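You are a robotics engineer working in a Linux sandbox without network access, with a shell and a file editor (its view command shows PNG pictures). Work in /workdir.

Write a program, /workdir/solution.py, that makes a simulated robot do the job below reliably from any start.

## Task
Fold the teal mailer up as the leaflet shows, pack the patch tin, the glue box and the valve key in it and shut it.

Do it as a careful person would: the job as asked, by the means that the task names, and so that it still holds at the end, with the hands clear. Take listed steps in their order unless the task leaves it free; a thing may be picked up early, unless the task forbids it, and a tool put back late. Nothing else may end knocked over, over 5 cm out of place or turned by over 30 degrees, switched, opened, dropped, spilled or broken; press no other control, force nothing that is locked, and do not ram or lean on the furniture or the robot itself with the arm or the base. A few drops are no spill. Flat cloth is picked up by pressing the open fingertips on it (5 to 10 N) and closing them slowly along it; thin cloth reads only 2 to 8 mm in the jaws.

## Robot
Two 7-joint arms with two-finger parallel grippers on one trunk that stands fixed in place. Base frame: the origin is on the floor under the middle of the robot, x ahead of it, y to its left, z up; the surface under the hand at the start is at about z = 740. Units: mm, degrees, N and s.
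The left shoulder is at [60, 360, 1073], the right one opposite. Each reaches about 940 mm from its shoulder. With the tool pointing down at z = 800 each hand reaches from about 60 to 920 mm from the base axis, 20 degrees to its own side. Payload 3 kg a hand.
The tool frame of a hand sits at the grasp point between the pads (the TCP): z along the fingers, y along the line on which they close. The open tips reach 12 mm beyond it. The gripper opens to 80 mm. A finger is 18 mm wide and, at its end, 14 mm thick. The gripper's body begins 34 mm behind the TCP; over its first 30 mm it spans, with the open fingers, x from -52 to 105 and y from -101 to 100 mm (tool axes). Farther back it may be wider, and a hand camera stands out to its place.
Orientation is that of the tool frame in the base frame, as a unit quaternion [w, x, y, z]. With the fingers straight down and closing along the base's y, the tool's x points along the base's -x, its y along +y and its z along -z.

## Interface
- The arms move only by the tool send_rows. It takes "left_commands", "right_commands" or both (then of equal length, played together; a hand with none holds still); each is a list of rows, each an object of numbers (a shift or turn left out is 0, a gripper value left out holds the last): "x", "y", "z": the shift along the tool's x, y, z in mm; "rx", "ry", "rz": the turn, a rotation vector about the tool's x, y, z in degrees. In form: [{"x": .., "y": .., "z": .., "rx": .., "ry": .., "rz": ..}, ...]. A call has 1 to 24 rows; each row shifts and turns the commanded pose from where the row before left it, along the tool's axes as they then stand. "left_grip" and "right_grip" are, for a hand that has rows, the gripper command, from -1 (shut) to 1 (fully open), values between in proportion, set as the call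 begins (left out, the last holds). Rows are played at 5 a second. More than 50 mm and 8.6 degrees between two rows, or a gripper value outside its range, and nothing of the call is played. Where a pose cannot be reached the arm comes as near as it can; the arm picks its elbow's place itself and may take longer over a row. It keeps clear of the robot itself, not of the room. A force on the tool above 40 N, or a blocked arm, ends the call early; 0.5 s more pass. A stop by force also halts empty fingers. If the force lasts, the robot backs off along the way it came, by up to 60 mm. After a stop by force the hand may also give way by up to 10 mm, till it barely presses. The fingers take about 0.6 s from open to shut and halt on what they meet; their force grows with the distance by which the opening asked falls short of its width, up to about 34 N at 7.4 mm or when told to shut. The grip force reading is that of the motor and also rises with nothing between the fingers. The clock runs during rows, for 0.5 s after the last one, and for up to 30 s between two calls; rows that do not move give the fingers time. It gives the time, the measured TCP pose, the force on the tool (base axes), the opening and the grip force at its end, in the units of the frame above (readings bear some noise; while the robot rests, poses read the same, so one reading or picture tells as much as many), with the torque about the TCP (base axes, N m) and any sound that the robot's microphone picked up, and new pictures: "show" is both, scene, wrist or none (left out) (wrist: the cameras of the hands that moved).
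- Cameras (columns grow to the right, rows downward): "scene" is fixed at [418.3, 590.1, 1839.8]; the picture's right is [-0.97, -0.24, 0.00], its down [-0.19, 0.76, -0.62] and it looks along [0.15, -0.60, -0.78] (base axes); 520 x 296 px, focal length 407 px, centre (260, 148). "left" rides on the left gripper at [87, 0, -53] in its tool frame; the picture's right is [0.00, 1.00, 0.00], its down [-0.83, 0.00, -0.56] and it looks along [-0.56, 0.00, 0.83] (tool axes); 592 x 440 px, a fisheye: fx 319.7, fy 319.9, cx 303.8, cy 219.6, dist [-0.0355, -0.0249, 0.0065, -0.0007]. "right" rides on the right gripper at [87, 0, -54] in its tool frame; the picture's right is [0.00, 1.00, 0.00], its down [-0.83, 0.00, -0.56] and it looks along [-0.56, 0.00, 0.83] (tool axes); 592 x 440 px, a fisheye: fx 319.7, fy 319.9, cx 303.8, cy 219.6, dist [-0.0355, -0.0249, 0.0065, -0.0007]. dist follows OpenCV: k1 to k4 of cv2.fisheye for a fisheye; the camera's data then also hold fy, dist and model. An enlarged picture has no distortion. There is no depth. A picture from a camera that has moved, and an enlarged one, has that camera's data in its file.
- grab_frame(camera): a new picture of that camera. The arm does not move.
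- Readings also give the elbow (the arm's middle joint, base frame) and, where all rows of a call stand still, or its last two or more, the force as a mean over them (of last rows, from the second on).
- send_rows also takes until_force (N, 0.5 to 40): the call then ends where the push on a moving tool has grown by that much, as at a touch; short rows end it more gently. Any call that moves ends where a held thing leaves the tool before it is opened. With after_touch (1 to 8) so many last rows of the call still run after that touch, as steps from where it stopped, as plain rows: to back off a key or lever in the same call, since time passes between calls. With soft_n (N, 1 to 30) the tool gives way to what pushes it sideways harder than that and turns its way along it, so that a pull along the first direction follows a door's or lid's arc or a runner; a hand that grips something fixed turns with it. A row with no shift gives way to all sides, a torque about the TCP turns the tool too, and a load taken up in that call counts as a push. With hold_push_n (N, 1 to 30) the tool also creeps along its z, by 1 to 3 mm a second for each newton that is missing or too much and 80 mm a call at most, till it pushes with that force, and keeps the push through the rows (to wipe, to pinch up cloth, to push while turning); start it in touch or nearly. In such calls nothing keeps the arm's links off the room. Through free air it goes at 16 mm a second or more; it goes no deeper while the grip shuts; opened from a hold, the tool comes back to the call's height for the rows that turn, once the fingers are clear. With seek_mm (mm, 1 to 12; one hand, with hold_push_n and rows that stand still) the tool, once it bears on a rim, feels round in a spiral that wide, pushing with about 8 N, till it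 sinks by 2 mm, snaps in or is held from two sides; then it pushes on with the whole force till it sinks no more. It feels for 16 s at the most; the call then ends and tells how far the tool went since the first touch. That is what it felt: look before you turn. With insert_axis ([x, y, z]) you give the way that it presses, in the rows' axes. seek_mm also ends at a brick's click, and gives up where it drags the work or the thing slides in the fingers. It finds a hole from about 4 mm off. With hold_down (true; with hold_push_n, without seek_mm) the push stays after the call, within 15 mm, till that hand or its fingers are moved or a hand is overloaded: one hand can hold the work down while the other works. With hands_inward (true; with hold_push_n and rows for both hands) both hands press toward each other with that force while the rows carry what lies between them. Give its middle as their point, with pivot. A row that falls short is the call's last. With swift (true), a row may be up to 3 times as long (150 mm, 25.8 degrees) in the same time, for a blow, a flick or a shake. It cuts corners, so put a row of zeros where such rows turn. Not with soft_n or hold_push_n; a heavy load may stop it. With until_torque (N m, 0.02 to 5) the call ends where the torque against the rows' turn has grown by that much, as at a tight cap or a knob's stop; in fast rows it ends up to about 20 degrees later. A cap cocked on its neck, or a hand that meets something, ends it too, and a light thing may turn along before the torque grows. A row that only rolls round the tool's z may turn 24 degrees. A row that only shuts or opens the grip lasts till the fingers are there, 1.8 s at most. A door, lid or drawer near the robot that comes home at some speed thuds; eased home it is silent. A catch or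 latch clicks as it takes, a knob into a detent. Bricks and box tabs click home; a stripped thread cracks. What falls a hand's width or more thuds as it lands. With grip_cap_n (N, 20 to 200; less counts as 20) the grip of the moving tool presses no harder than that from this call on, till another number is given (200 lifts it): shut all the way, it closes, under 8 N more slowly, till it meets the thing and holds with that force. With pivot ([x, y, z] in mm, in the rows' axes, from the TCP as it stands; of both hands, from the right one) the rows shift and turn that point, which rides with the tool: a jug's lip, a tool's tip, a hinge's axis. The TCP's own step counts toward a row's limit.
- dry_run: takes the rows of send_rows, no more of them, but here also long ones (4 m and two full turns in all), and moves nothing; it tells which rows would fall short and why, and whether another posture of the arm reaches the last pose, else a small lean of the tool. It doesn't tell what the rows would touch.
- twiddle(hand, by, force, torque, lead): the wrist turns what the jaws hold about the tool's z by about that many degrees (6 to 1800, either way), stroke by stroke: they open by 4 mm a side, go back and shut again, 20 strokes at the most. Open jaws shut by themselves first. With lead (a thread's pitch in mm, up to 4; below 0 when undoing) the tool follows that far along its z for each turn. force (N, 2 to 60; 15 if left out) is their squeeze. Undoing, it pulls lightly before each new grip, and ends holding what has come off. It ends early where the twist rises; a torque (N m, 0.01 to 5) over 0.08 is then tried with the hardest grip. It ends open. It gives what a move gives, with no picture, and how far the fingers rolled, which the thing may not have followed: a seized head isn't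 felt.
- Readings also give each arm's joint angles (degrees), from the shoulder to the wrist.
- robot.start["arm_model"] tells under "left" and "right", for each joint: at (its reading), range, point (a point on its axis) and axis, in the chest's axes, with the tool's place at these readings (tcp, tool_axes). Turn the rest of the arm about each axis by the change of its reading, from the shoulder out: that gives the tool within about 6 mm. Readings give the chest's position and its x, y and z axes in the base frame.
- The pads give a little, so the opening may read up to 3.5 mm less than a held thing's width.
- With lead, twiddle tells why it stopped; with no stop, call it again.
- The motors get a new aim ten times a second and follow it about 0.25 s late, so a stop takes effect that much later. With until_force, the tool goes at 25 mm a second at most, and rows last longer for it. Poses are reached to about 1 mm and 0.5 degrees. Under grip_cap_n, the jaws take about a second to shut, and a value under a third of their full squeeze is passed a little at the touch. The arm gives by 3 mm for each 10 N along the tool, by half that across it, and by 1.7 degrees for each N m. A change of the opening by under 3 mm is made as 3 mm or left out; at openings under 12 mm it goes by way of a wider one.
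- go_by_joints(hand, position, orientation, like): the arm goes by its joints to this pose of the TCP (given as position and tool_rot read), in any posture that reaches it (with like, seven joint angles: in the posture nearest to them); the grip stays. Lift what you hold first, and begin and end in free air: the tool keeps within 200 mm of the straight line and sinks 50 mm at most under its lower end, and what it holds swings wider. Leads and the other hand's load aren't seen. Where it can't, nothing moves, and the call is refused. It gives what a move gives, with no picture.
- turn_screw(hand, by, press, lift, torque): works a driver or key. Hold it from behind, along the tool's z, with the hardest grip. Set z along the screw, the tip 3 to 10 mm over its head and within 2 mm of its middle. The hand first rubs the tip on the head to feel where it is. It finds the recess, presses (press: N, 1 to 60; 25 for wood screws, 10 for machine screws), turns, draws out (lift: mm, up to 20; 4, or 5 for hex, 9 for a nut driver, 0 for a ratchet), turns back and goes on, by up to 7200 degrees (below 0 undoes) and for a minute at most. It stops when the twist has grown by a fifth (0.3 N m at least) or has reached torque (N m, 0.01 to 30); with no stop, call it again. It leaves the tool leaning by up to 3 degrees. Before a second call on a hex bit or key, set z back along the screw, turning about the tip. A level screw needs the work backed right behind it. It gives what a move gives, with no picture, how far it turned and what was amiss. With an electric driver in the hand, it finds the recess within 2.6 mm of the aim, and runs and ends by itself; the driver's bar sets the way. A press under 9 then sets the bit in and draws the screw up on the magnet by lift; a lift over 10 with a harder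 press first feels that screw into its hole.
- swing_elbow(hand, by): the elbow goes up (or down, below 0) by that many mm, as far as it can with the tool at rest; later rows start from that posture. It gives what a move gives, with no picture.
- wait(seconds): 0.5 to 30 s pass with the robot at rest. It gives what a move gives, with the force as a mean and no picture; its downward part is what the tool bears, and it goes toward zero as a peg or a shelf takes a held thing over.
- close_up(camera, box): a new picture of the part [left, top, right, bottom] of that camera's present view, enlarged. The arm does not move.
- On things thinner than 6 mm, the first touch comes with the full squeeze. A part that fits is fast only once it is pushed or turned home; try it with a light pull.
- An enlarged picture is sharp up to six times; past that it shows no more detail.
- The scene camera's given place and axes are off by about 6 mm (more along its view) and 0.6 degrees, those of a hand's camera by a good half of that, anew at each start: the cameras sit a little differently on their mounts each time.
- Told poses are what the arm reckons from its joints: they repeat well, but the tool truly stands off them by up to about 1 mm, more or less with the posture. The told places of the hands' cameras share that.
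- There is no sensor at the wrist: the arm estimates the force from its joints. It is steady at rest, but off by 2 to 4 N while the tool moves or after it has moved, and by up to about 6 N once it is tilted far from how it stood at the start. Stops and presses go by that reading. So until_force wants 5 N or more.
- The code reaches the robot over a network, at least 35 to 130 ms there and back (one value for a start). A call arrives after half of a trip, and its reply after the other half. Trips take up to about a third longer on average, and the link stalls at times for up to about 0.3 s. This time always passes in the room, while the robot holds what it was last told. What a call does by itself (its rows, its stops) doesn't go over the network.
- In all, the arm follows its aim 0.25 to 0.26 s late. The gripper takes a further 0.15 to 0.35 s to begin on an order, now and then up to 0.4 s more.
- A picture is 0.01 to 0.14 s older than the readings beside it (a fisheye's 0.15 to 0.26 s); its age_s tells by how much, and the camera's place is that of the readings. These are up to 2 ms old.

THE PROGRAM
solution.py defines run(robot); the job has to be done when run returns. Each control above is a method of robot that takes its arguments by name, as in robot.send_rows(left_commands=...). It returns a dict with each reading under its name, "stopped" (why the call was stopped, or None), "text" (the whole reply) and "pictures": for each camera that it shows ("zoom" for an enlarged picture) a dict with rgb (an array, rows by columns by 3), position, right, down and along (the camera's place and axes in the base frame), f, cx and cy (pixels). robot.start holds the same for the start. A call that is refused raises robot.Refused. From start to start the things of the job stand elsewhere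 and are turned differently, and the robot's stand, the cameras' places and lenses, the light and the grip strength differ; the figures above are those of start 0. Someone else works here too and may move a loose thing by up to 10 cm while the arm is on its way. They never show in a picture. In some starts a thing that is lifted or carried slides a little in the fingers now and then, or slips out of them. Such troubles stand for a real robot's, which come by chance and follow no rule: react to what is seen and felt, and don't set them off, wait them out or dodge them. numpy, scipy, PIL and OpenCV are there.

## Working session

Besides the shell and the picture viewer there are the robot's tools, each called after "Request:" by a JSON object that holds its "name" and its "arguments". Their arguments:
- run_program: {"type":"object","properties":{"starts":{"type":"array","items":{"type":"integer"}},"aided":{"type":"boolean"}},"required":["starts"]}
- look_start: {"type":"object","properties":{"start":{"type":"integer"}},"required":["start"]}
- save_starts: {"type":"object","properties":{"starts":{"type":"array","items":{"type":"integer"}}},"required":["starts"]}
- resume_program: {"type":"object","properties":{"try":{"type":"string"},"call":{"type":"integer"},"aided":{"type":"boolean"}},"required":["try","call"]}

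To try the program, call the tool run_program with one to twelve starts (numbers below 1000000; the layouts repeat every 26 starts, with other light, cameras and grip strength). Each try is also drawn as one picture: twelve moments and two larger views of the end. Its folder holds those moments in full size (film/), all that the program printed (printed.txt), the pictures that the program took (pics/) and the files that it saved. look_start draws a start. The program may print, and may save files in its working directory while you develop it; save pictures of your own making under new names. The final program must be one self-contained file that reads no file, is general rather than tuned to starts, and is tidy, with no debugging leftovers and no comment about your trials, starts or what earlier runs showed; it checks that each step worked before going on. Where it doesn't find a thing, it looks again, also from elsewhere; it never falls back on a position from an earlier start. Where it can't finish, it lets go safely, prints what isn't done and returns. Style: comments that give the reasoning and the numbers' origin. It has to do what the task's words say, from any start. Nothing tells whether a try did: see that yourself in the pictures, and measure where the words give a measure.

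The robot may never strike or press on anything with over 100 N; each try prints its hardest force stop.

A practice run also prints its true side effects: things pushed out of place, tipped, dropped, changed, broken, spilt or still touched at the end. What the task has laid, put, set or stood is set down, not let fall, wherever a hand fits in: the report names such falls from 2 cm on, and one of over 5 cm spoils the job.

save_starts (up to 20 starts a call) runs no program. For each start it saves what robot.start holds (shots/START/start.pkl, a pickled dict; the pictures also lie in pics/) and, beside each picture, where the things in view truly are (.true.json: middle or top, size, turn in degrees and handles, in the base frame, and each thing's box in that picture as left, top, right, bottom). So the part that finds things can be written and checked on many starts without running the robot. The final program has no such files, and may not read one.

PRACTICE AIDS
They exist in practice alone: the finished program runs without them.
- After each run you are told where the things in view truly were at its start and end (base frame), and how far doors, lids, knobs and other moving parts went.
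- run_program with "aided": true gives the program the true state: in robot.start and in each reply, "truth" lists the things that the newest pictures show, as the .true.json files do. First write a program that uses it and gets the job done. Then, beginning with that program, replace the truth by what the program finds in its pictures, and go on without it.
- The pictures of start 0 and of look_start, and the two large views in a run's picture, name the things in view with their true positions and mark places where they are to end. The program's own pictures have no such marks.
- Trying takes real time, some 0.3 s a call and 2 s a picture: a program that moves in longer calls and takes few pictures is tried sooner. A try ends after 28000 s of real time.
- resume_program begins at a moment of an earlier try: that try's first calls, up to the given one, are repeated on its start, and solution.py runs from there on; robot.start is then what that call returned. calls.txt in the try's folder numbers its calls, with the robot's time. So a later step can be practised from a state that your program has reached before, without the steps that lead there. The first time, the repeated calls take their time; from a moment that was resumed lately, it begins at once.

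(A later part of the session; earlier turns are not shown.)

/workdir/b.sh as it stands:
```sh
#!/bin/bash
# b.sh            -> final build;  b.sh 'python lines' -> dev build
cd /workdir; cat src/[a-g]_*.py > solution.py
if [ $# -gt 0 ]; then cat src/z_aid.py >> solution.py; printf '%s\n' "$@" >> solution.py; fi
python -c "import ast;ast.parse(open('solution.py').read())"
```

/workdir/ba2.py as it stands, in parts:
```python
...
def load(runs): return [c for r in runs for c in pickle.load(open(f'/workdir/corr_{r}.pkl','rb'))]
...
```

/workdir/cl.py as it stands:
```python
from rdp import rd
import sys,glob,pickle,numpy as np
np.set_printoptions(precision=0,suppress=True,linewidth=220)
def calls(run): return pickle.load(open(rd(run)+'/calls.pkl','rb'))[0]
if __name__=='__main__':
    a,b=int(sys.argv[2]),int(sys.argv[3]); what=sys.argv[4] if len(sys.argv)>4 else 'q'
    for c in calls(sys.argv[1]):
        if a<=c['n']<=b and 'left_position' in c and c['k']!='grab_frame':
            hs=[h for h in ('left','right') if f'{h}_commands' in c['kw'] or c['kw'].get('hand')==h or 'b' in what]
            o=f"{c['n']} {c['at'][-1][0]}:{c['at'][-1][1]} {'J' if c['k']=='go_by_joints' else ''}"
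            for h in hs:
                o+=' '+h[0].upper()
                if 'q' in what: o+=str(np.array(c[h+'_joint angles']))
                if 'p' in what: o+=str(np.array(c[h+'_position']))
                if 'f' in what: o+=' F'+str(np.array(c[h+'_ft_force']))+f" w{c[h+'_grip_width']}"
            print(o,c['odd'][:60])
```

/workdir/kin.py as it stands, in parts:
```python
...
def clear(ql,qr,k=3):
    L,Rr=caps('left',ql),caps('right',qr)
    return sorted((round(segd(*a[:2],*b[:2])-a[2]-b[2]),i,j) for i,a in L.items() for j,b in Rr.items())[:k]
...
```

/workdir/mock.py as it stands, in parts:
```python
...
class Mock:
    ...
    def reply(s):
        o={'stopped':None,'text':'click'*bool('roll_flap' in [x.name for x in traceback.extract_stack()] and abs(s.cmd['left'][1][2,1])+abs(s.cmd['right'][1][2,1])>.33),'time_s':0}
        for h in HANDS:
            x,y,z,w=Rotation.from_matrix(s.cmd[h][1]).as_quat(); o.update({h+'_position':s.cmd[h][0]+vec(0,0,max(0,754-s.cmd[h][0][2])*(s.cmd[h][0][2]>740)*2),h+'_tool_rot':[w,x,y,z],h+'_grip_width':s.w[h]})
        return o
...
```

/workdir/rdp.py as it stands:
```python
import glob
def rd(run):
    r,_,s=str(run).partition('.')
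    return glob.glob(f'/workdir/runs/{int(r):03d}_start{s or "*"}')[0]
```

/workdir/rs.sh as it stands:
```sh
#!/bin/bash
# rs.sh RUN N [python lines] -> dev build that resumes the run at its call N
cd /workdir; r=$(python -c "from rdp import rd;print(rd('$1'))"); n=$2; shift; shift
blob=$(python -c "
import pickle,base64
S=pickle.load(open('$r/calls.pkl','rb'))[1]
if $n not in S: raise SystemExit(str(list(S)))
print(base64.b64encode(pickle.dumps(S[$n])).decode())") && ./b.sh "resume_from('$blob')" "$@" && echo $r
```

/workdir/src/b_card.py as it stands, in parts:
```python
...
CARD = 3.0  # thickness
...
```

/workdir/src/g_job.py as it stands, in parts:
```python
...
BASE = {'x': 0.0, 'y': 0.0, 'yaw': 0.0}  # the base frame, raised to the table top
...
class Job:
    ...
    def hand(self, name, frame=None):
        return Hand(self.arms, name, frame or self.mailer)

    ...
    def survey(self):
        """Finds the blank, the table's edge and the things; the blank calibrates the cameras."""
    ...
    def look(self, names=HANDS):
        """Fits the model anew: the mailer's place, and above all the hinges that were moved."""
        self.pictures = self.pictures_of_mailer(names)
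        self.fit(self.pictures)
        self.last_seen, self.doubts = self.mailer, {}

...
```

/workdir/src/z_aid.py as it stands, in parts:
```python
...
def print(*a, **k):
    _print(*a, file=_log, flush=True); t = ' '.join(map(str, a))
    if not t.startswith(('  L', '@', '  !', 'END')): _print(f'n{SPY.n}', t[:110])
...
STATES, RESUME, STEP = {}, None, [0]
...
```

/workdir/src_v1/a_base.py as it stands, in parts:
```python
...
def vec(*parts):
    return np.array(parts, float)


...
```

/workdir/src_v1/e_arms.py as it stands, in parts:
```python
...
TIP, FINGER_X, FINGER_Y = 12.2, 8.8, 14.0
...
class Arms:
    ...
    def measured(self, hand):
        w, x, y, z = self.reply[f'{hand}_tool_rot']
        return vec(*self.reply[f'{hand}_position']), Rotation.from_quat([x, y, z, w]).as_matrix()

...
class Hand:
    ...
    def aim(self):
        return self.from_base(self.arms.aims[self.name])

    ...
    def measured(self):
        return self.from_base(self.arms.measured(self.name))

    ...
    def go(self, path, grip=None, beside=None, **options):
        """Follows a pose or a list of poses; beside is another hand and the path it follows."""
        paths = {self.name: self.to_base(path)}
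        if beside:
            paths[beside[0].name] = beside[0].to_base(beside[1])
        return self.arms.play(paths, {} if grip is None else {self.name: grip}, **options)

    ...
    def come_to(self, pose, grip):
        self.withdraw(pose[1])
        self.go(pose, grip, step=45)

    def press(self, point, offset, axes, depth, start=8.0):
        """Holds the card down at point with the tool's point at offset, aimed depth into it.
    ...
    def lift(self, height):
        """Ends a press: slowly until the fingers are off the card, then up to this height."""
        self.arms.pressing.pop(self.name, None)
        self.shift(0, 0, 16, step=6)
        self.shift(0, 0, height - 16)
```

```bash
cd /workdir && sed -n '/@ fold_back_wall/,$p' runs/082_start24/log.txt | head -24 | cut -c1-200; python cl.py 82.24 178 222 pfb | cut -c1-190; ls runs/082_start24/film runs/082_start24/pics | tr '\n' ' '
```

```text
@ fold_back_wall  n179 344s
  ! 187 fold_back_wall:1383 stopped in row 5 (left hand): passed its limit at 40 N
  ! 189 fold_back_wall:1384 stopped in row 24 (left hand): passed its limit at 40 N
  ! 197 press:885 stopped in row 11 (left hand): passed its limit at 579 N
  L16 n211 q0.11 (413,-218,101) err [ -89.3   76.8 -121.8] tip=0(+17) B=28(-9) lid=0(+39)
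@ fold_back_wall  n211 424s
While trying to fold the back wall: the fingers found nothing to hold down
  ! 220 let_go:1281 heard: thud, thud, thud
  L17 n231 q0.00 (339,-311,-41) err [-15.7 169.9  20.4] tip=28(-28) B~67 lid~4
@ push_in  n231 466s
While trying to push the mailer in: the left hand holds 0.0 mm, not 3.0 mm
  L18 n244 q0.00 (339,-311,-41) err [-15.7 169.9  20.4] tip=28(-28)
@ push_in  n244 488s
While trying to push the mailer in: the left hand holds 0.0 mm, not 3.0 mm
  L19 n257 q0.00 (339,-311,-41) err [-15.7 169.9  20.4] tip=28(-28)
@ push_in  n257 510s
While trying to push the mailer in: the left hand holds 0.0 mm, not 3.0 mm
  L20 n270 q0.00 (339,-311,-41) err [-15.7 169.9  20.4] tip=28(-28)
Stopped: could not push the mailer in. Not done: folding the walls, packing the three things, shutting the lid.
END {'patch tin': ([417.0, 335.0, 748.0], 85.0, 0), 'glue box': ([509.0, -456.0, 748.0], 37.0, 0), 'valve key': ([615.0, -410.0, 748.0], -155.0, 0)}
179 pictures_of_mailer:1202  L[489. 325. 970.] F[-0.  1. -1.] w80.0 R[ 490. -255.  971.] F[ 1.  1. -1.] w79.9 
180 withdraw:873 J L[489. 325. 970.] F[-1. -1.  1.] w80.0 R[ 490. -255.  970.] F[-1.  1.  0.] w79.9 
181 come_to:877  L[489. 325. 970.] F[-2. -0.  1.] w80.0 R[ 655. -185.  870.] F[-1.  0.  1.] w0.0 
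182 withdraw:873 J L[490. 324. 970.] F[-0. -1.  1.] w80.0 R[ 655. -185.  870.] F[-1.  1.  0.] w0.0 
183 come_to:877  L[428.  35. 850.] F[-0. -0.  1.] w80.0 R[ 655. -185.  870.] F[-1. -0.  0.] w0.0 
184 press:884  L[428.  34. 772.] F[-1.  1. -0.] w80.0 R[ 655. -185.  870.] F[-1. -0.  0.] w0.0 
185 press:885  L[428.  34. 755.] F[-4.  4. 19.] w80.0 R[ 655. -185.  870.] F[-1. -0.  0.] w0.0 
186 fold_back_wall:1382  L[428.  34. 755.] F[-4.  4. 20.] w80.0 R[659. -96. 770.] F[1. 0. 0.] w0.0 
187 fold_back_wall:1383  L[428.  34. 755.] F[-0.  1.  4.] w79.9 R[661. -51. 758.] F[-0. -1.  1.] w0.0 stopped in row 5 (left hand): the force on the tool passed i
188 fold_back_wall:1383  L[428.  34. 755.] F[-5.  4. 20.] w80.0 R[660. -51. 757.] F[-0.  1.  1.] w0.0 
189 fold_back_wall:1384  L[429.  33. 755.] F[-2.  0.  0.] w80.0 R[642. -50. 822.] F[-0.  2.  1.] w0.0 stopped in row 24 (left hand): the force on the tool passed 
190 fold_back_wall:1384  L[429.  34. 755.] F[-5. -0. 16.] w79.9 R[644. -51. 817.] F[-2. -0.  2.] w0.0 
191 lift:894  L[429.  35. 764.] F[-1. -1. -1.] w80.0 R[644. -51. 817.] F[-2. -0.  2.] w0.0 
192 lift:895  L[429.  35. 858.] F[0. 1. 1.] w80.0 R[644. -51. 816.] F[-2.  0.  2.] w0.0 
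193 withdraw:866  L[490. 325. 970.] F[-2.  1.  0.] w80.0 R[644. -51. 817.] F[-2.  0.  2.] w0.0 
194 withdraw:873 J L[490. 324. 970.] F[-1.  1. -0.] w80.0 R[644. -51. 817.] F[-2.  1.  3.] w0.0 
195 come_to:877  L[444. 229. 849.] F[-1. -0. -0.] w70.0 R[644. -51. 817.] F[-2.  1.  1.] w0.0 
196 press:884  L[444. 225. 764.] F[-1. -1. -0.] w70.0 R[644. -51. 817.] F[-1.  2.  0.] w0.0 
197 press:885  L[423. 206. 772.] F[ 2.  3. -2.] w70.0 R[646. -52. 819.] F[3. 2. 3.] w0.0 stopped in row 11 (left hand): the force on the tool passed 
198 press:885  L[443. 221. 754.] F[ -4. -12.  19.] w70.1 R[644. -53. 816.] F[-1.  0.  1.] w0.0 
199 fold_back_wall:1392  L[443. 221. 754.] F[ -4. -12.  18.] w70.1 R[350. -34. 858.] F[-0.  1.  2.] w0.0 
200 fold_back_wall:1393  L[443. 222. 754.] F[ -4. -12.  19.] w70.1 R[598. -49. 873.] F[-1.  0.  2.] w0.0 
201 fold_back_wall:1394  L[443. 222. 754.] F[ -7. -10.  20.] w70.1 R[ 593. -139.  873.] F[0. 1. 0.] w0.0 
202 lift:894  L[444. 225. 764.] F[ 0. -1. -1.] w70.0 R[ 594. -139.  872.] F[-0.  0.  1.] w0.0 
203 lift:895  L[443. 225. 858.] F[ 0. -0. -0.] w70.0 R[ 594. -139.  872.] F[-1.  0.  2.] w0.0 
204 withdraw:866  L[490. 322. 970.] F[ 0. -0.  1.] w80.0 R[ 594. -139.  873.] F[-1.  1.  1.] w0.0 
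205 withdraw:873 J L[490. 323. 969.] F[ 0. -0. -1.] w80.0 R[ 594. -139.  873.] F[-1.  1.  2.] w0.0 
206 withdraw:866  L[490. 323. 969.] F[0. 0. 0.] w80.0 R[ 489. -257.  967.] F[ 1.  1. -1.] w79.7 
207 withdraw:873 J L[490. 323. 969.] F[-1.  0.  0.] w80.0 R[ 491. -256.  970.] F[ 1.  1. -1.] w79.7 
208 pictures_of_mailer:1199  L[ 418.  148. 1028.] F[1. 1. 0.] w80.0 R[ 418.  -81. 1028.] F[-1.  2.  0.] w79.7 
211 pictures_of_mailer:1202  L[490. 324. 970.] F[-2. -2.  0.] w80.0 R[ 490. -256.  970.] F[0. 1. 2.] w79.7 
212 withdraw:866  L[490. 324. 970.] F[ 1. -0.  0.] w80.0 R[ 490. -431.  969.] F[0. 2. 0.] w79.7 
213 withdraw:873 J L[490. 324. 970.] F[-1.  1.  1.] w80.0 R[ 490. -431.  970.] F[-0.  1.  1.] w79.7 
214 come_to:877  L[490. 324. 970.] F[-2. -0. -0.] w80.0 R[ 460. -416.  870.] F[0. 0. 1.] w0.0 
215 withdraw:866  L[490. 148. 970.] F[-1. -1. -1.] w80.0 R[ 460. -416.  870.] F[-1.  1.  1.] w0.0 
216 withdraw:873 J L[490. 149. 970.] F[ 0.  0. -0.] w80.0 R[ 461. -417.  870.] F[-0.  1.  2.] w0.0 
217 come_to:877  L[ 317. -138.  850.] F[-1.  2. -1.] w80.0 R[ 461. -416.  870.] F[-0.  2.  1.] w0.0 
218 press:884  L[ 317. -138.  772.] F[ 0.  1. -0.] w80.0 R[ 461. -416.  870.] F[-1.  1.  1.] w0.0 
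219 press:885  L[ 316. -138.  748.] F[ 2. -0.  1.] w80.0 R[ 461. -416.  870.] F[-1.  1.  1.] w0.0 
220 let_go:1281  L[ 316. -138.  748.] F[ 2. -0.  2.] w80.0 R[ 461. -416.  870.] F[-1.  1.  1.] w22.0 heard: thud, thud, thud
221 let_go:1282  L[ 316. -138.  748.] F[-0. -1.  0.] w80.0 R[ 427. -462.  926.] F[0. 2. 1.] w22.0 
222 let_go:1281  L[ 316. -138.  748.] F[-1.  0. -1.] w80.0 R[ 427. -462.  926.] F[0. 2. 1.] w22.0 
runs/082_start24/film: 00_0s.png 01_24s.png 02_45s.png 03_78s.png 04_103s.png 05_129s.png 06_165s.png 07_209s.png 08_263s.png 09_358s.png 10_445s.png 11_533s.png  runs/082_start24/pics: 000_left.json 000_left.png 000_right.json 000_right.png 000_scene.json 000_scene.png 007_left.json 007_left.png 008_right.json 008_right.png 011_left.json 011_left.png 012_right.json 012_right.png 020_left.json 020_left.png 025_left.json 025_left.png 032_right.json 032_right.png 038_right.json 038_right.png 045_right.json 045_right.png 058_right.json 058_right.png 066_left.json 066_left.png 067_right.json 067_right.png 072_left.json 072_left.png 087_left.json 087_left.png 088_right.json 088_right.png 096_left.json 096_left.png 097_right.json 097_right.png 100_left.json 100_left.png 101_right.json 101_right.png 109_left.json 109_left.png 110_right.json 110_right.png 129_left.json 129_left.png 130_right.json 130_right.png 145_left.json 145_left.png 146_right.json 146_right.png 161_left.json 161_left.png 162_right.json 162_right.png 187_left.json 187_left.png 188_right.json 188_right.png 214_left.json 214_left.png 215_right.json 215_right.png 250_left.json 250_left.png 251_right.json 251_right.png 271_left.json 271_left.png 272_right.json 272_right.png 285_left.json 285_left.png 286_right.json 286_right.png 299_left.json 299_left.png 300_right.json 300_right.png 313_left.json 313_left.png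 314_right.json 314_right.png 
```

View /workdir/runs/082_start24/film.png

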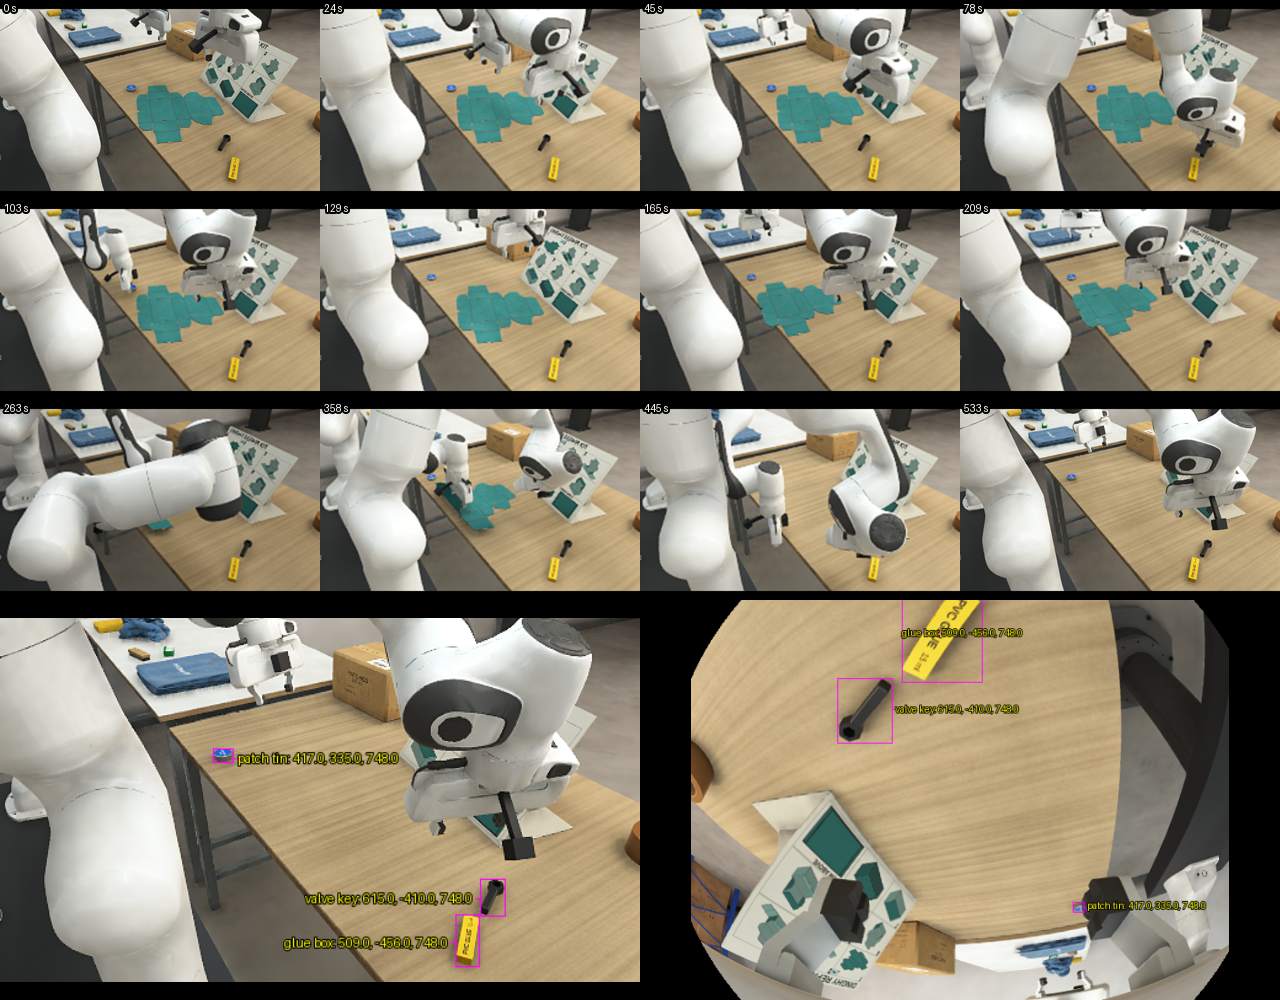

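```bash
cd /workdir && cat > t35.py <<'EOF'
import pickle,numpy as np,glob,re,collections,sys
st=collections.defaultdict(list); n=collections.Counter()
for d in sorted(glob.glob('/workdir/runs/0[6-9]*_*')):
    try: C=pickle.load(open(d+'/calls.pkl','rb'))[0]
    except Exception: continue
    if not C or any(a[0]=='series' for c in C for a in c['at']): continue
    seen=set()
    for i,c in enumerate(C):
        names=[a[0] for a in c['at']]
        step=[x for x in names if x not in('press','lift','withdraw','come_to','ensure','wrapped','pinch')]
        step=step[-1] if step else names[-1]
        seen.add(step)
        m=re.search(r'row (\d+) \((\w+).*limit at (\d+) N',c['odd'])
        if m: st[(step,names[-1]=='press',m[2])].append((int(m[3]),d[14:17]+'.'+d.split('start')[1],c['n'],int(m[1])))
    n.update(seen)
for k in sorted(st):
    print(k,'runs',n[k[0]],'stops',len(st[k]), [s for s in st[k]] if k[0]!='slide' else sorted(s[0] for s in st[k])[-4:])
EOF
python t35.py; grep -h "hardest" -r runs/*/report* runs/*/*.txt 2>/dev/null | head -3; ls runs/082_start24
```

```text
('fold_back_wall', False, 'left') runs 34 stops 10 [(40, '063.1', 161, 24), (40, '067.5', 161, 24), (40, '068.0', 161, 24), (40, '068.11', 162, 24), (40, '068.12', 178, 24), (40, '068.3', 179, 24), (40, '068.3', 209, 22), (40, '073.14', 198, 24), (40, '082.24', 187, 5), (40, '082.24', 189, 24)]
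('fold_back_wall', False, 'right') runs 34 stops 1 [(54, '067.2', 160, 4)]
('fold_back_wall', True, 'left') runs 34 stops 2 [(40, '073.17', 186, 14), (579, '082.24', 197, 11)]
('fold_front_wall', False, 'left') runs 35 stops 1 [(40, '064.1', 133, 5)]
('move', False, 'right') runs 43 stops 1 [(40, '068.13', 40, 6)]
('shut_lid', False, 'right') runs 33 stops 1 [(46, '068.6', 522, 8)]
('slide', False, 'left') runs 43 stops 46 [40, 40, 40, 103]
  ! 12 stops so far: 1, the hardest at 54 N | stopped in row 3 (right hand): the force on the tool passed its limit at 54 N (the readings are from after the stop); the commanded pose is now the measured one
  ! 14 stops so far: 2, the hardest at 54 N | stopped in row 7 (right hand): the force on the tool passed its limit at 40 N (the readings are from after the stop); the commanded pose is now the measured one
  ! 16 stops so far: 2, the hardest at 54 N
calls.pkl
calls.txt
film
film.png
log.txt
looks.pkl
pics
printed.txt
solution.py
```

```bash
cd /workdir && grep "@ crease" runs/081_start22/log.txt && cat > pr2.py <<'EOF'
def main(robot):
    job=Job(robot); job.survey(); job.arms.aims=dict(RESUME['aims']); STEP[0]=999
    def series(tag,axes,depth,grip=80,n=10,way=(100,0),step=9):
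        m=job.mailer; hand=job.hand('left',{**m,'yaw':0.})
        C=np.array([(x,y,TIP) for x in (-FINGER_X,FINGER_X) for y in (-grip/2-14,grip/2+14)]); h=(C@axes.T)[:,2]; off=C[h<h.min()+.01].mean(0)
        hand.come_to((vec(0,0,110),axes),grip); hand.press((0,0,CARD),off,axes,depth,start=6); job.arms.pressing.clear()
        p0=hand.aim[0].copy(); f0=job.arms.reply['left_ft_force'][2]; z=p0[2]; stops=[]; F=[]
        a=vec(500-m['x'],30-m['y'],0)+p0
        for k in range(2*n):
            goal=a+vec(*way,0)*(1-k%2)
            for _ in range(4):
                try:
                    hand.go((goal,axes),step=step,retries=0,still=1); F.append(job.arms.reply['left_ft_force'][2]); break
                except Trouble as t:
                    stops.append(('+-'[k%2])+(re.search(r'at (\d+) N',str(t)) or [0,'?'])[1]); p=hand.measured[0]
                    hand.go([(vec(p[0],p[1],z+h),axes) for h in (depth+1,depth,depth,depth-1,depth/2,0)],still=1,retries=2)
            if len(stops)>=3: break
        hand.go((hand.measured[0]+8*Z,hand.aim[1]),step=4); hand.lift(110)
        job.mailer={**m,'x':500.,'y':30.}; job.doubts.update(x=110,y=60,yaw=40); job.look()
        print('@@',tag,depth,'F0',f0,'F',np.mean(F).round(0) if F else 0,'strokes',k+1,'stops',stops,[round(job.mailer[k]) for k in BASE])
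    for s in SERIES: series(*s)
EOF
./rs.sh 81.22 $(grep "@ crease" runs/081_start22/log.txt | grep -o "n[0-9]\+" | tr -d n) "$(cat pr2.py)" "SERIES=[('edge35',tool(70,70,35),8),('edge25',tool(70,70,25),4),('edge25',tool(70,70,25),8),('corner12',tool(0,45,17),4.5),('corner12',tool(0,45,17),9),('edge12',tool(-90,LEFT,12),3,70),('edge12',tool(-90,LEFT,12),9,70),('side12',tool(0,LEFT,12),9),('flat',tool(0),2.5)]"
```

```text
@ crease_lid_up  n142 248s
/workdir/runs/081_start22
```

Request:
{"name": "resume_program", "arguments": {"try": "081_start22", "call": 142, "aided": true}}

```text
start 22: the program ran to its end; ended at 611 s after 141 calls; force stops 3, the hardest at 40 N; side effects: rk box is still touched; picture: runs/083_start22/film.png
truly, at the start (base frame, mm): teal mailer middle [562.0, 71.0, 742.0], turned -92.0 degrees; patch tin middle [455.0, 262.0, 748.0], turned 148.0 degrees; teal mailer inside top [566.0, 71.0, 743.0], turned -92.0 degrees; glue box middle [666.0, -201.0, 748.0], turned 167.0 degrees; valve key middle [481.0, -334.0, 748.0], turned 63.0 degrees; teal mailer left back ear middle [645.0, 176.0, 741.0], turned to 0.0 degrees (shut 90.0, open 0.0); teal mailer left wall top middle [567.0, 221.0, 742.0], turned to -0.0 degrees (shut 90.0, open 0.0); teal mailer left outer wall middle [566.0, 188.0, 742.0], turned to 0.0 degrees (shut 90.0, open 0.0); teal mailer left inner wall middle [568.0, 252.0, 742.0], turned to -0.0 degrees (shut 90.0, open 0.0); teal mailer left lid wing middle [725.0, 164.0, 741.0], turned to 0.0 degrees (shut 90.0, open 0.0); teal mailer left front ear middle [487.0, 181.0, 742.0], turned to 0.0 degrees (shut 90.0, open 0.0); teal mailer back wall middle [643.0, 68.0, 741.0], turned to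 -0.0 degrees (shut 90.0, open 0.0); teal mailer lid middle [721.0, 66.0, 741.0], turned to 0.0 degrees (shut 90.0, open 0.0); teal mailer front wall middle [482.0, 74.0, 742.0], turned to -0.0 degrees (shut 90.0, open 0.0); teal mailer tuck flap middle [797.0, 63.0, 741.0], turned to 0.0 degrees (shut 90.0, open 0.0); teal mailer right back ear middle [637.0, -39.0, 742.0], turned to -0.0 degrees (shut 90.0, open 0.0)
truly, at the end (base frame, mm): teal mailer middle [507.0, 11.0, 741.0], turned -64.0 degrees; patch tin middle [457.0, 390.0, 748.0], turned 148.0 degrees; teal mailer inside top [511.0, 13.0, 743.0], turned -64.0 degrees; glue box middle [769.0, -341.0, 748.0], turned 166.0 degrees; valve key middle [519.0, -413.0, 748.0], turned 64.0 degrees; teal mailer front wall middle [435.0, -25.0, 742.0], turned to 0.1 degrees (shut 90.0, open 0.0); teal mailer right outer wall middle [560.0, -94.0, 742.0], turned to 0.0 degrees (shut 90.0, open 0.0); teal mailer right front ear middle [484.0, -120.0, 742.0], turned to 0.1 degrees (shut 90.0, open 0.0); teal mailer right wall top middle [574.0, -123.0, 742.0], turned to -0.0 degrees (shut 90.0, open 0.0); teal mailer back wall middle [579.0, 47.0, 741.0], turned to -0.0 degrees (shut 90.0, open 0.0); teal mailer right back ear middle [626.0, -50.0, 742.0], turned to 0.1 degrees (shut 90.0, open 0.0); teal mailer right inner wall middle [588.0, -151.0, 742.0], turned to -0.0 degrees (shut 90.0, open 0.0); teal mailer left front ear middle [388.0, 72.0, 742.0], turned to 0.0 degrees (shut 90.0, open 0.0); teal mailer left outer wall middle [455.0, 116.0, 742.0], turned to 0.0 degrees (shut 90.0, open 0.0); teal mailer left back ear middle [530.0, 142.0, 742.0], turned to 0.1 degrees (shut 90.0, open 0.0); teal mailer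 lid middle [650.0, 82.0, 742.0], turned to 0.0 degrees (shut 90.0, open 0.0)
truly, parts that move: teal mailer left back ear turns from 90 (shut) to 0 (open) degrees: 0 at the start, 0 to 0.1 on the way, 0.1 at the end; teal mailer left wall top turns from 90 (shut) to 0 (open) degrees: -0 at the start, -0 to -0 on the way, -0 at the end; teal mailer left outer wall turns from 90 (shut) to 0 (open) degrees: 0 at the start, 0 to 0 on the way, 0 at the end; teal mailer left inner wall turns from 90 (shut) to 0 (open) degrees: -0 at the start, -0 to -0 on the way, 0 at the end; teal mailer left lid wing turns from 90 (shut) to 0 (open) degrees: 0 at the start, 0 to 0 on the way, 0 at the end; teal mailer left front ear turns from 90 (shut) to 0 (open) degrees: 0 at the start, 0 to 0 on the way, 0 at the end; teal mailer back wall turns from 90 (shut) to 0 (open) degrees: -0 at the start, -0 to -0 on the way, -0 at the end; teal mailer lid turns from 90 (shut) to 0 (open) degrees: 0 at the start, 0 to 0 on the way, 0 at the end
n283                      ~~~~~~^^^^
n283   File "solution.py", line 1985, in series
n283     hand.come_to((vec(0,0,110),axes),grip); hand.press((0,0,CARD),off,axes,depth,start=6); job.arms.pressing.c
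n283                                             ~~~~~~~~~~^^^^^^^^^^^^^^^^^^^^^^^^^^^^^^^^^^^
n283   File "solution.py", line 889, in press
n283     raise Trouble('the fingers found nothing to hold down')
n283 <run_path>.Trouble: the fingers found nothing to hold down
n283
```

```bash
cd /workdir && d=$(ls -d runs/083_*); grep -E "^@@|Error|Trouble" $d/log.txt | cut -c1-200
```

```text
@@ edge35 8 F0 20.8 F 18.0 strokes 15 stops ['+40', '+40', '+40'] [554, 16, 4]
@@ edge25 4 F0 8.7 F 9.0 strokes 20 stops [] [521, 1, 22]
@@ edge25 8 F0 16.4 F 14.0 strokes 20 stops [] [469, 8, 32]
@@ corner12 4.5 F0 5.5 F 7.0 strokes 20 stops [] [506, 12, 27]
    raise Trouble('the fingers found nothing to hold down')
<run_path>.Trouble: the fingers found nothing to hold down
```

```bash
cd /workdir && cat > t36.py <<'EOF'
import pickle,numpy as np,glob,re,collections,sys
np.set_printoptions(precision=1,suppress=True,linewidth=200)
D=collections.defaultdict(list)
for d in sorted(glob.glob('/workdir/runs/'+sys.argv[1]+'_*')):
    try: C=pickle.load(open(d+'/calls.pkl','rb'))[0]
    except Exception: continue
    k=collections.Counter()
    for i,c in enumerate(C):
        names=[a[0] for a in c['at']]
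        if names[-1]=='press' and C[i-1]['at'][-1][0]=='press' and not c['odd']:
            k[names[-2]]+=1; D[names[-2],k[names[-2]]].append(c['left_ft_force'][2]-C[i-1]['left_ft_force'][2])
        if c['k']=='wait' and 'fold_front_wall' in names: D['front R',0].append(c['right_ft_force'])
        if names[-1]=='fold_back_wall' and 'right_commands' in c['kw'] and c['right_position'][2]>840 and c['right_position'][0]<C[i-1]['right_position'][0]-200: D['back R',0].append(c['right_ft_force'])
for k,v in sorted(D.items()): v=np.array(v); print(k,len(v),v.mean(0),v.std(0),v.min(0),v.max(0))
EOF
python t36.py '0[678][0-9]'; python cl.py 82.16 100 168 pfb | grep -E "crease|fold_front|fold_back|press" | cut -c1-150
```

```text
('back R', 0) 35 [ 3.  -2.7  1.5] [2.2 2.  1.8] [-5.  -8.6 -2.5] [8.3 0.9 5.7]
('crease_lid_up', 1) 42 19.114285714285717 1.9926736560008333 15.9 23.0
('crease_lid_up', 2) 1 21.200000000000003 0.0 21.200000000000003 21.200000000000003
('crease_lid_up', 3) 1 21.1 0.0 21.1 21.1
('fold_back_wall', 1) 34 16.564705882352943 2.1443334838511934 13.100000000000001 20.7
('fold_back_wall', 2) 33 22.76060606060606 2.1071220346847923 17.8 26.6
('fold_back_wall', 3) 3 13.799999999999999 8.43682404699778 1.9 20.5
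('fold_back_wall', 4) 1 22.599999999999998 0.0 22.599999999999998 22.599999999999998
('fold_front_wall', 1) 35 20.308571428571426 2.738651537691125 15.8 26.3
('fold_front_wall', 2) 1 19.5 0.0 19.5 19.5
('fold_front_wall', 3) 1 19.2 0.0 19.2 19.2
('front R', 0) 34 [-4.2 -1.2 15.2] [1.7 1.5 1.9] [-7.  -4.7 12. ] [ 0.8  2.5 18.9]
('roll_flap', 1) 2 9.85 0.25 9.6 10.1
('roll_flap', 2) 2 -1.0999999999999999 0.09999999999999987 -1.1999999999999997 -1.0
('series', 1) 4 11.825 4.941849350192698 8.2 20.2
('series', 2) 4 10.674999999999999 3.182275129526044 6.8 14.2
('series', 3) 4 9.575 4.09839907768875 4.9 15.299999999999999
('series', 4) 4 8.55 1.603901493234544 6.1 10.6
('series', 5) 4 8.55 3.371572333496643 3.3 12.7
('series', 6) 3 8.566666666666666 2.7523727137790686 5.0 11.7
('series', 7) 1 5.8 0.0 5.8 5.8
('slide', 1) 43 8.765116279069769 1.872802119065667 4.9 15.4
('slide', 2) 42 9.369047619047619 1.8203202354633068 5.1000000000000005 14.5
('slide', 3) 39 9.584615384615384 1.2642091805041622 7.4 12.299999999999999
('slide', 4) 15 10.059999999999999 1.0058495580022555 8.6 12.899999999999999
('slide', 5) 7 8.27142857142857 1.530372770381952 5.9 10.9
('slide', 6) 1 8.6 0.0 8.6 8.6
100 press:885  L[663.  -6. 756.] F[-7.  2. 18.] w79.9 R[444. -65. 883.] F[ 0. -3. -2.] w0.0 
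101 crease_lid_up:1339  L[663.  -6. 756.] F[-7.  1. 18.] w79.9 R[446. -45. 722.] F[ 0. -2. -2.] w0.0 
102 crease_lid_up:1340  L[663.  -6. 756.] F[-7.  1. 18.] w79.9 R[464. -45. 723.] F[-0. -2. -3.] w0.0 
103 crease_lid_up:1341  L[664.  -6. 756.] F[-3. -0. 17.] w79.9 R[503. -44. 841.] F[-3. -1. -3.] w0.0 
104 crease_lid_up:1342  L[664.  -6. 756.] F[-4. -0. 17.] w79.9 R[465. -44. 749.] F[-0. -1. -2.] w0.0 
105 crease_lid_up:1343  L[664.  -6. 756.] F[-3. -0. 16.] w79.9 R[443. -45. 750.] F[ 3. -2. -2.] w0.0 
106 crease_lid_up:1344  L[664.  -6. 756.] F[-3. -1. 16.] w79.9 R[443. -45. 850.] F[-0. -1. -3.] w0.0 
121 press:884  L[616.  13. 771.] F[-1. -0.  2.] w63.8 R[446. -65. 883.] F[ 1. -0. -3.] w0.0 
122 press:885  L[616.  14. 756.] F[-9.  3. 19.] w63.8 R[445. -65. 883.] F[ 1.  0. -3.] w0.0 
123 fold_front_wall:1361  L[616.  13. 756.] F[-8.  3. 18.] w63.8 R[448. -45. 723.] F[ 2. -2. -1.] w0.0 
124 fold_front_wall:1362  L[616.  13. 756.] F[-8.  2. 18.] w63.8 R[466. -45. 722.] F[-0. -1. -3.] w0.0 
125 fold_front_wall:1363  L[620.  13. 756.] F[ 3. -1. 13.] w63.4 R[559. -47. 778.] F[-6. -0.  2.] w0.0 
126 fold_front_wall:1363  L[620.  13. 756.] F[ 3. -2. 13.] w63.4 R[564. -47. 772.] F[-7. -1. 14.] w0.0 
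127 fold_front_wall:1364  L[620.  13. 756.] F[ 3. -1. 13.] w63.4 R[564. -46. 772.] F[-6. -0. 13.] w0.0 
128 fold_front_wall:1365  L[620.  13. 756.] F[ 2. -1. 13.] w63.4 R[498. -49. 785.] F[ 4. -1. -3.] w0.0 
129 fold_front_wall:1366  L[620.  13. 756.] F[ 2. -1. 14.] w63.4 R[486. -49. 784.] F[ 0.  1. -2.] w0.0 
130 fold_front_wall:1367  L[619.  13. 756.] F[ 2. -1. 14.] w63.4 R[486. -48. 875.] F[ 0. -1. -5.] w0.0 
145 press:884  L[582.  -9. 772.] F[-1. -0.  0.] w79.9 R[ 834. -201.  870.] F[ 2. -0. -4.] w0.0 
146 press:885  L[583. -10. 755.] F[-8.  3. 15.] w79.9 R[ 834. -201.  870.] F[ 2. -0. -4.] w0.0 
147 fold_back_wall:1382  L[583. -10. 755.] F[-7.  2. 15.] w79.9 R[ 827. -111.  770.] F[ 0. -0. -2.] w0.0 
148 fold_back_wall:1383  L[583. -10. 755.] F[-7.  1. 15.] w79.9 R[824. -67. 758.] F[ 2. -4. -4.] w0.0 
149 fold_back_wall:1384  L[584.  -9. 755.] F[-5.  1. 15.] w79.9 R[807. -68. 816.] F[-0. -1. -2.] w0.0 
155 press:884  L[576. 183. 765.] F[-2. -1.  2.] w70.0 R[807. -68. 816.] F[ 0.  0. -2.] w0.0 
156 press:885  L[576. 183. 756.] F[-9.  1. 23.] w70.2 R[806. -68. 816.] F[ 0.  0. -2.] w0.0 
157 fold_back_wall:1392  L[576. 183. 756.] F[-8.  1. 23.] w70.2 R[515. -86. 860.] F[ 3. -1.  1.] w0.0 
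158 fold_back_wall:1393  L[576. 183. 756.] F[-8.  0. 24.] w70.2 R[762. -71. 876.] F[ 1. -1. -2.] w0.0 
159 fold_back_wall:1394  L[576. 183. 756.] F[-7.  3. 23.] w70.2 R[ 768. -161.  876.] F[ 0.  1. -3.] w0.0 
```

```bash
cd /workdir && sed -i 's/way=(100,0)/way=(100,50)/; s/30-m\[.y.\],0)+p0/-10-m["y"],0)+p0/; s/.y.:30.}/"y":-10.}/; s/len(stops)>=3/len(stops)>=4/' pr2.py && ./rs.sh 81.22 142 "$(cat pr2.py)" "SERIES=[('edge12',tool(-90,LEFT,12),3,70),('edge12',tool(-90,LEFT,12),4.5,70),('edge12',tool(-90,LEFT,12),6,70),('side20',tool(0,LEFT,20),3.5),('edge22',tool(55,55,22),4),('edge18',tool(-90,LEFT,18),5.5,70),('edge12',tool(-90,LEFT,12),9,70)]"
```

```text
/workdir/runs/081_start22
```

Request:
{"name": "resume_program", "arguments": {"try": "081_start22", "call": 142, "aided": true}}

```text
start 22: the program ran to its end; ended at 891 s after 247 calls; force stops 2, the hardest at 40 N; side effects: none; picture: runs/084_start22/film.png
truly, at the start (base frame, mm): teal mailer middle [562.0, 71.0, 742.0], turned -92.0 degrees; patch tin middle [455.0, 262.0, 748.0], turned 148.0 degrees; teal mailer inside top [566.0, 71.0, 743.0], turned -92.0 degrees; glue box middle [666.0, -201.0, 748.0], turned 167.0 degrees; valve key middle [481.0, -334.0, 748.0], turned 63.0 degrees; teal mailer left back ear middle [645.0, 176.0, 741.0], turned to 0.0 degrees (shut 90.0, open 0.0); teal mailer left wall top middle [567.0, 221.0, 742.0], turned to -0.0 degrees (shut 90.0, open 0.0); teal mailer left outer wall middle [566.0, 188.0, 742.0], turned to 0.0 degrees (shut 90.0, open 0.0); teal mailer left inner wall middle [568.0, 252.0, 742.0], turned to -0.0 degrees (shut 90.0, open 0.0); teal mailer left lid wing middle [725.0, 164.0, 741.0], turned to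 0.0 degrees (shut 90.0, open 0.0); teal mailer left front ear middle [487.0, 181.0, 742.0], turned to 0.0 degrees (shut 90.0, open 0.0); teal mailer back wall middle [643.0, 68.0, 741.0], turned to -0.0 degrees (shut 90.0, open 0.0); teal mailer lid middle [721.0, 66.0, 741.0], turned to 0.0 degrees (shut 90.0, open 0.0); teal mailer front wall middle [482.0, 74.0, 742.0], turned to -0.0 degrees (shut 90.0, open 0.0); teal mailer tuck flap middle [797.0, 63.0, 741.0], turned to 0.0 degrees (shut 90.0, open 0.0); teal mailer right back ear middle [637.0, -39.0, 742.0], turned to -0.0 degrees (shut 90.0, open 0.0)
truly, at the end (base frame, mm): teal mailer middle [449.0, -62.0, 742.0], turned 1.0 degrees; patch tin middle [457.0, 390.0, 748.0], turned 148.0 degrees; teal mailer inside top [449.0, -58.0, 743.0], turned 1.0 degrees; glue box middle [769.0, -341.0, 748.0], turned 166.0 degrees; valve key middle [519.0, -413.0, 748.0], turned 64.0 degrees; teal mailer tuck flap middle [445.0, 172.0, 741.0], turned to 0.0 degrees (shut 90.0, open 0.0); teal mailer front wall middle [450.0, -142.0, 742.0], turned to 0.1 degrees (shut 90.0, open 0.0); teal mailer right front ear middle [557.0, -140.0, 742.0], turned to 0.1 degrees (shut 90.0, open 0.0); teal mailer lid middle [446.0, 97.0, 742.0], turned to -0.0 degrees (shut 90.0, open 0.0); teal mailer right lid wing middle [544.0, 99.0, 742.0], turned to 0.1 degrees (shut 90.0, open 0.0); teal mailer left front ear middle [342.0, -143.0, 742.0], turned to 0.1 degrees (shut 90.0, open 0.0); teal mailer left lid wing middle [348.0, 96.0, 742.0], turned to 0.0 degrees (shut 90.0, open 0.0); teal mailer right outer wall middle [566.0, -61.0, 741.0], turned to -0.0 degrees (shut 90.0, open 0.0); teal mailer right wall top middle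 [598.0, -60.0, 742.0], turned to 0.1 degrees (shut 90.0, open 0.0); teal mailer back wall middle [447.0, 18.0, 742.0], turned to 0.0 degrees (shut 90.0, open 0.0); teal mailer right back ear middle [555.0, 18.0, 742.0], turned to 0.0 degrees (shut 90.0, open 0.0)
truly, parts that move: teal mailer left back ear turns from 90 (shut) to 0 (open) degrees: 0 at the start, 0 to 0.2 on the way, 0.2 at the end; teal mailer left wall top turns from 90 (shut) to 0 (open) degrees: -0 at the start, -0 to 0.1 on the way, 0.1 at the end; teal mailer left outer wall turns from 90 (shut) to 0 (open) degrees: 0 at the start, -0.2 to 0 on the way, -0.2 at the end; teal mailer left inner wall turns from 90 (shut) to 0 (open) degrees: -0 at the start, -0 to -0 on the way, 0 at the end; teal mailer left lid wing turns from 90 (shut) to 0 (open) degrees: 0 at the start, 0 to 0 on the way, 0 at the end; teal mailer left front ear turns from 90 (shut) to 0 (open) degrees: 0 at the start, 0 to 0.1 on the way, 0.1 at the end; teal mailer back wall turns from 90 (shut) to 0 (open) degrees: -0 at the start, -0 to -0 on the way, 0 at the end; teal mailer lid turns from 90 (shut) to 0 (open) degrees: 0 at the start, 0 to 0 on the way, -0 at the end
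```

```bash
cd /workdir && d=$(ls -d runs/084_*); grep -E "^@@|Error|Trouble" $d/log.txt | cut -c1-200
```

```text
@@ edge12 3 F0 8.2 F 9.0 strokes 20 stops [] [496, -40, 18]
@@ edge12 4.5 F0 8.4 F 9.0 strokes 20 stops [] [510, -63, 43]
@@ edge12 6 F0 9.2 F 11.0 strokes 20 stops [] [506, -64, 71]
@@ side20 3.5 F0 6.0 F 7.0 strokes 20 stops [] [540, -54, 58]
@@ edge22 4 F0 8.9 F 9.0 strokes 20 stops ['+40'] [559, -45, 81]
@@ edge18 5.5 F0 13.8 F 11.0 strokes 20 stops [] [474, -60, 87]
@@ edge12 9 F0 19.7 F 15.0 strokes 20 stops ['+40'] [447, -62, 91]
```

```bash
cd /workdir && cat runs/06[89]_*/log.txt runs/07[0-7]_*/log.txt runs/08[12]_*/log.txt | grep -oE " q[01]\.[0-9]+" | sort | uniq -c | head -14 | tr '\n' ' '; grep -E " q0\.[0-6]" runs/06[89]_*/log.txt runs/07[0-7]_*/log.txt runs/08[12]_*/log.txt | cut -c1-170 | head; sed -n '/^def rough_fit/,/^def fine_fit/p' src/c_see.py
```

```text
      4  q0.00       1  q0.11       1  q0.48       1  q0.50       1  q0.52       1  q0.53       2  q0.55       1  q0.57       3  q0.58       1  q0.59       1  q0.61       2  q0.62       4  q0.63       4  q0.64 runs/068_start10/log.txt:  L42 n544 q0.55 (561,-0,2) err [ 5.7  0.8 -0.3] lid=91(-0) tuck~88
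runs/068_start11/log.txt:  L39 n515 q0.58 (557,2,3) err [-0.3  0.4 -0.1] lid=91(-7) tuck~94
runs/068_start12/log.txt:  L20 n343 q0.66 (573,0,1) err [-0.5 -0.2 -0.1] B=85(+1) lo~27
runs/068_start12/log.txt:  L22 n384 q0.67 (575,1,1) err [ 0.4  0.6 -0.3] B=89(-0) ro~30
runs/068_start12/log.txt:  L32 n454 q0.68 (576,-0,1) err [0.1 0.2 0.2] 
runs/068_start12/log.txt:  L37 n477 q0.68 (576,0,1) err [ 0.1  0.1 -0. ] 
runs/068_start12/log.txt:  L39 n505 q0.67 (576,-0,1) err [ 0.2 -0.   0.4] tuck=72(+1)
runs/068_start12/log.txt:  L40 n529 q0.66 (577,-1,1) err [-0.1  0.2  0.4] rw=100(+2)
runs/068_start12/log.txt:  L41 n553 q0.66 (576,1,2) err [-0.1  0.2 -0. ] lw=98(+1)
runs/068_start12/log.txt:  L42 n570 q0.48 (565,1,1) err [4.7 0.6 0.1] lid=91(-23) tuck~111
def rough_fit(views, mailer, doubts):
    """Searches each doubtful value, within its doubt, for the best silhouette; coarse to fine."""
    # Wood is surely not mailer. Grey may be the floor, but also a hand in front of the card.
    weights = [np.float32(view.teal - 0.7 * view.wood - 0.3 * (view.lit & ~view.teal))
               for view in views]
    best = dict(mailer)

    def merit(trial):
        # A slight pull (60 pixels a doubt) to what is expected decides where the picture doesn't.
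        return overlap(views, weights, trial) - sum(
            60 * abs(trial[key] - mailer[key]) / doubt for key, doubt in doubts.items())

    for share in (1, 1, 0.5, 0.25, 0.12):
        for key, doubt in doubts.items():
            trials = [{**best, key: best[key] + share * doubt * k} for k in np.linspace(-1, 1, 9)]
            best = max(trials, key=merit)
    return best


def visible_edges(view, placed):
    """The model's edge points that this view should show.

    Gives their panels, their places, the outward normals in the picture and whether each is a thin
    brown line on teal rather than the end of the teal."""
    rows = []
    for index, (name, (axes, origin)) in enumerate(placed.items()):
        outline = OUTLINES[name]
        near = CARD if (view.eye - origin) @ axes[:, 2] > CARD / 2 else 0.0
        count = len(outline.points)
        rows.append(np.c_[np.full(count, index), CUT_EDGES[name],
                          np.c_[TEAL_ENDS[name], np.full(count, near)] @ axes.T + origin,
                          np.c_[outline.points, np.full(count, CARD / 2)] @ axes.T + origin,
                          outline.tangents @ axes[:, :2].T, outline.normals @ axes[:, :2].T])
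    rows = np.vstack(rows)
    rows = rows[view.shows(view.project(rows[:, 2:5]))]
    panel, cut = np.int32(rows[:, 0]), rows[:, 1] > 0
    rim, middle, tangent, outward = np.split(rows[:, 2:], 4, axis=1)
    pixels = view.project(rim)
    along = view.project(rim + tangent) - pixels
    normal = along[:, ::-1] * (1, -1) / (np.linalg.norm(along, axis=1)[:, None] + 1e-9)
    normal *= np.sign(np.sum(normal * (view.project(rim + outward) - pixels), axis=1))[:, None]
    width = 2 * np.sum(normal * (view.project(middle) - pixels), axis=1)  # of the cut edge, pixels

    def meets(offset):
        return cast(placed, view.eye, view.rays(pixels + np.reshape(offset, (-1, 1)) * normal))

    in_front = meets(0)[0] > np.linalg.norm(rim - view.eye, axis=1) - 4
    teal_within = in_front & meets(-0.7)[1] & meets(-2.5)[1]
    close_depth, close_teal = meets(1.5)
    far_teal = meets(np.maximum(width, 0) + 2.5)[1]
    step = teal_within & ~close_teal & ~far_teal & (cut | np.isinf(close_depth))
    line = in_front & meets(-2.5)[1] & far_teal & cut & (width > 1.2)
    keep = step | line
    return panel[keep], np.where(line[:, None], middle, rim)[keep], normal[keep], line[keep]


def edge_offsets(view, pixels, normal, line, reach):
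    """How far along its normal each edge really lies, in pixels; NaN where none is found."""
    offsets = np.arange(-reach - 4, reach + 4.1, 0.5)
    across = pixels[:, None] + offsets[None, :, None] * normal[:, None]
    along = 1.2 * normal[:, None, ::-1] * (1, -1)
    profile = sum(view.sample(view.colour, across + k * along) for k in (-1, 0, 1)) / 3
    # Green less red is nought on wood, in its shade and on the cut edges alike, so the teal ends
    # where that falls fastest, whatever lies behind.
    chroma, green = profile[..., 1] - profile[..., 0], profile[..., 1] + 0.02

    def at(values, shift):  # in half pixels
        return values[:, 8 + shift:values.shape[1] - 8 + shift]

    hue = chroma / green  # 0.62 on teal, 0 on wood
    fall = (at(chroma, -2) - at(chroma, 2)) / at(green, -4)
    is_step = (at(hue, -5) > 0.4) & (at(hue, 5) < 0.33) & (at(green, -5) > 0.08)
    dip = (at(hue, -6) + at(hue, 6)) / 2 - (at(hue, -1) + at(hue, 0) + at(hue, 1)) / 3
    is_line = (np.minimum(at(hue, -6), at(hue, 6)) > 0.38) & (dip > 0.15)
    strength = np.where(line[:, None], dip, at(chroma, -2) - at(chroma, 2))
    found = np.where(line[:, None], is_line, is_step & (fall > 0.1))
    before, here, after = strength[:, :-2], strength[:, 1:-1], strength[:, 2:]
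    peak = found[:, 1:-1] & (here >= before) & (here > after)
    place = offsets[9:-9] + 0.25 * (before - after) / np.minimum(before - 2 * here + after, -1e-9)
    nearest = np.argmin(np.where(peak, abs(place), np.inf), axis=1)
    index = np.arange(len(pixels)), nearest
    return np.where(peak[index], place[index], np.nan)


def edge_equations(view, mailer, keys, reach):
    """The edges' offsets, and how they move with the mailer's keys and with the camera's mount."""
    placed = world_placements(mailer)
    panel, points, normal, line = visible_edges(view, placed)
    if not len(points):
        return np.zeros(0), np.zeros((0, len(keys))), np.zeros((0, 6))
    pixels = view.project(points)
    slope = np.stack([np.sum(normal * (view.project(points + axis) - pixels), axis=1)
                      for axis in (X, Y, Z)], axis=1)  # pixels for each mm that a point moves

    def by_turn(axis, centre):
        return np.radians(np.sum(slope * np.cross(axis, points - centre), axis=1))

    columns = {'x': slope[:, 0], 'y': slope[:, 1],
               'yaw': by_turn(Z, vec(mailer['x'], mailer['y'], 0))}
    for name, (axes, origin) in placed.items():
        _, hinge, axis, _ = PANELS[name]
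        moved = np.array([hangs_on(other, name) for other in PANELS])[panel]
        columns[name] = moved * by_turn(axes @ axis, axes @ vec(*hinge, CARD / 2) + origin)
    by_mount = -np.c_[slope @ view.axes, np.array([by_turn(a, view.eye) for a in view.axes.T]).T]
    return (edge_offsets(view, pixels, normal, line, reach),
            np.array([columns[key] for key in keys]).T, by_mount)


def fine_fit(views, mailer, expected, doubts, calibrate=False):
```

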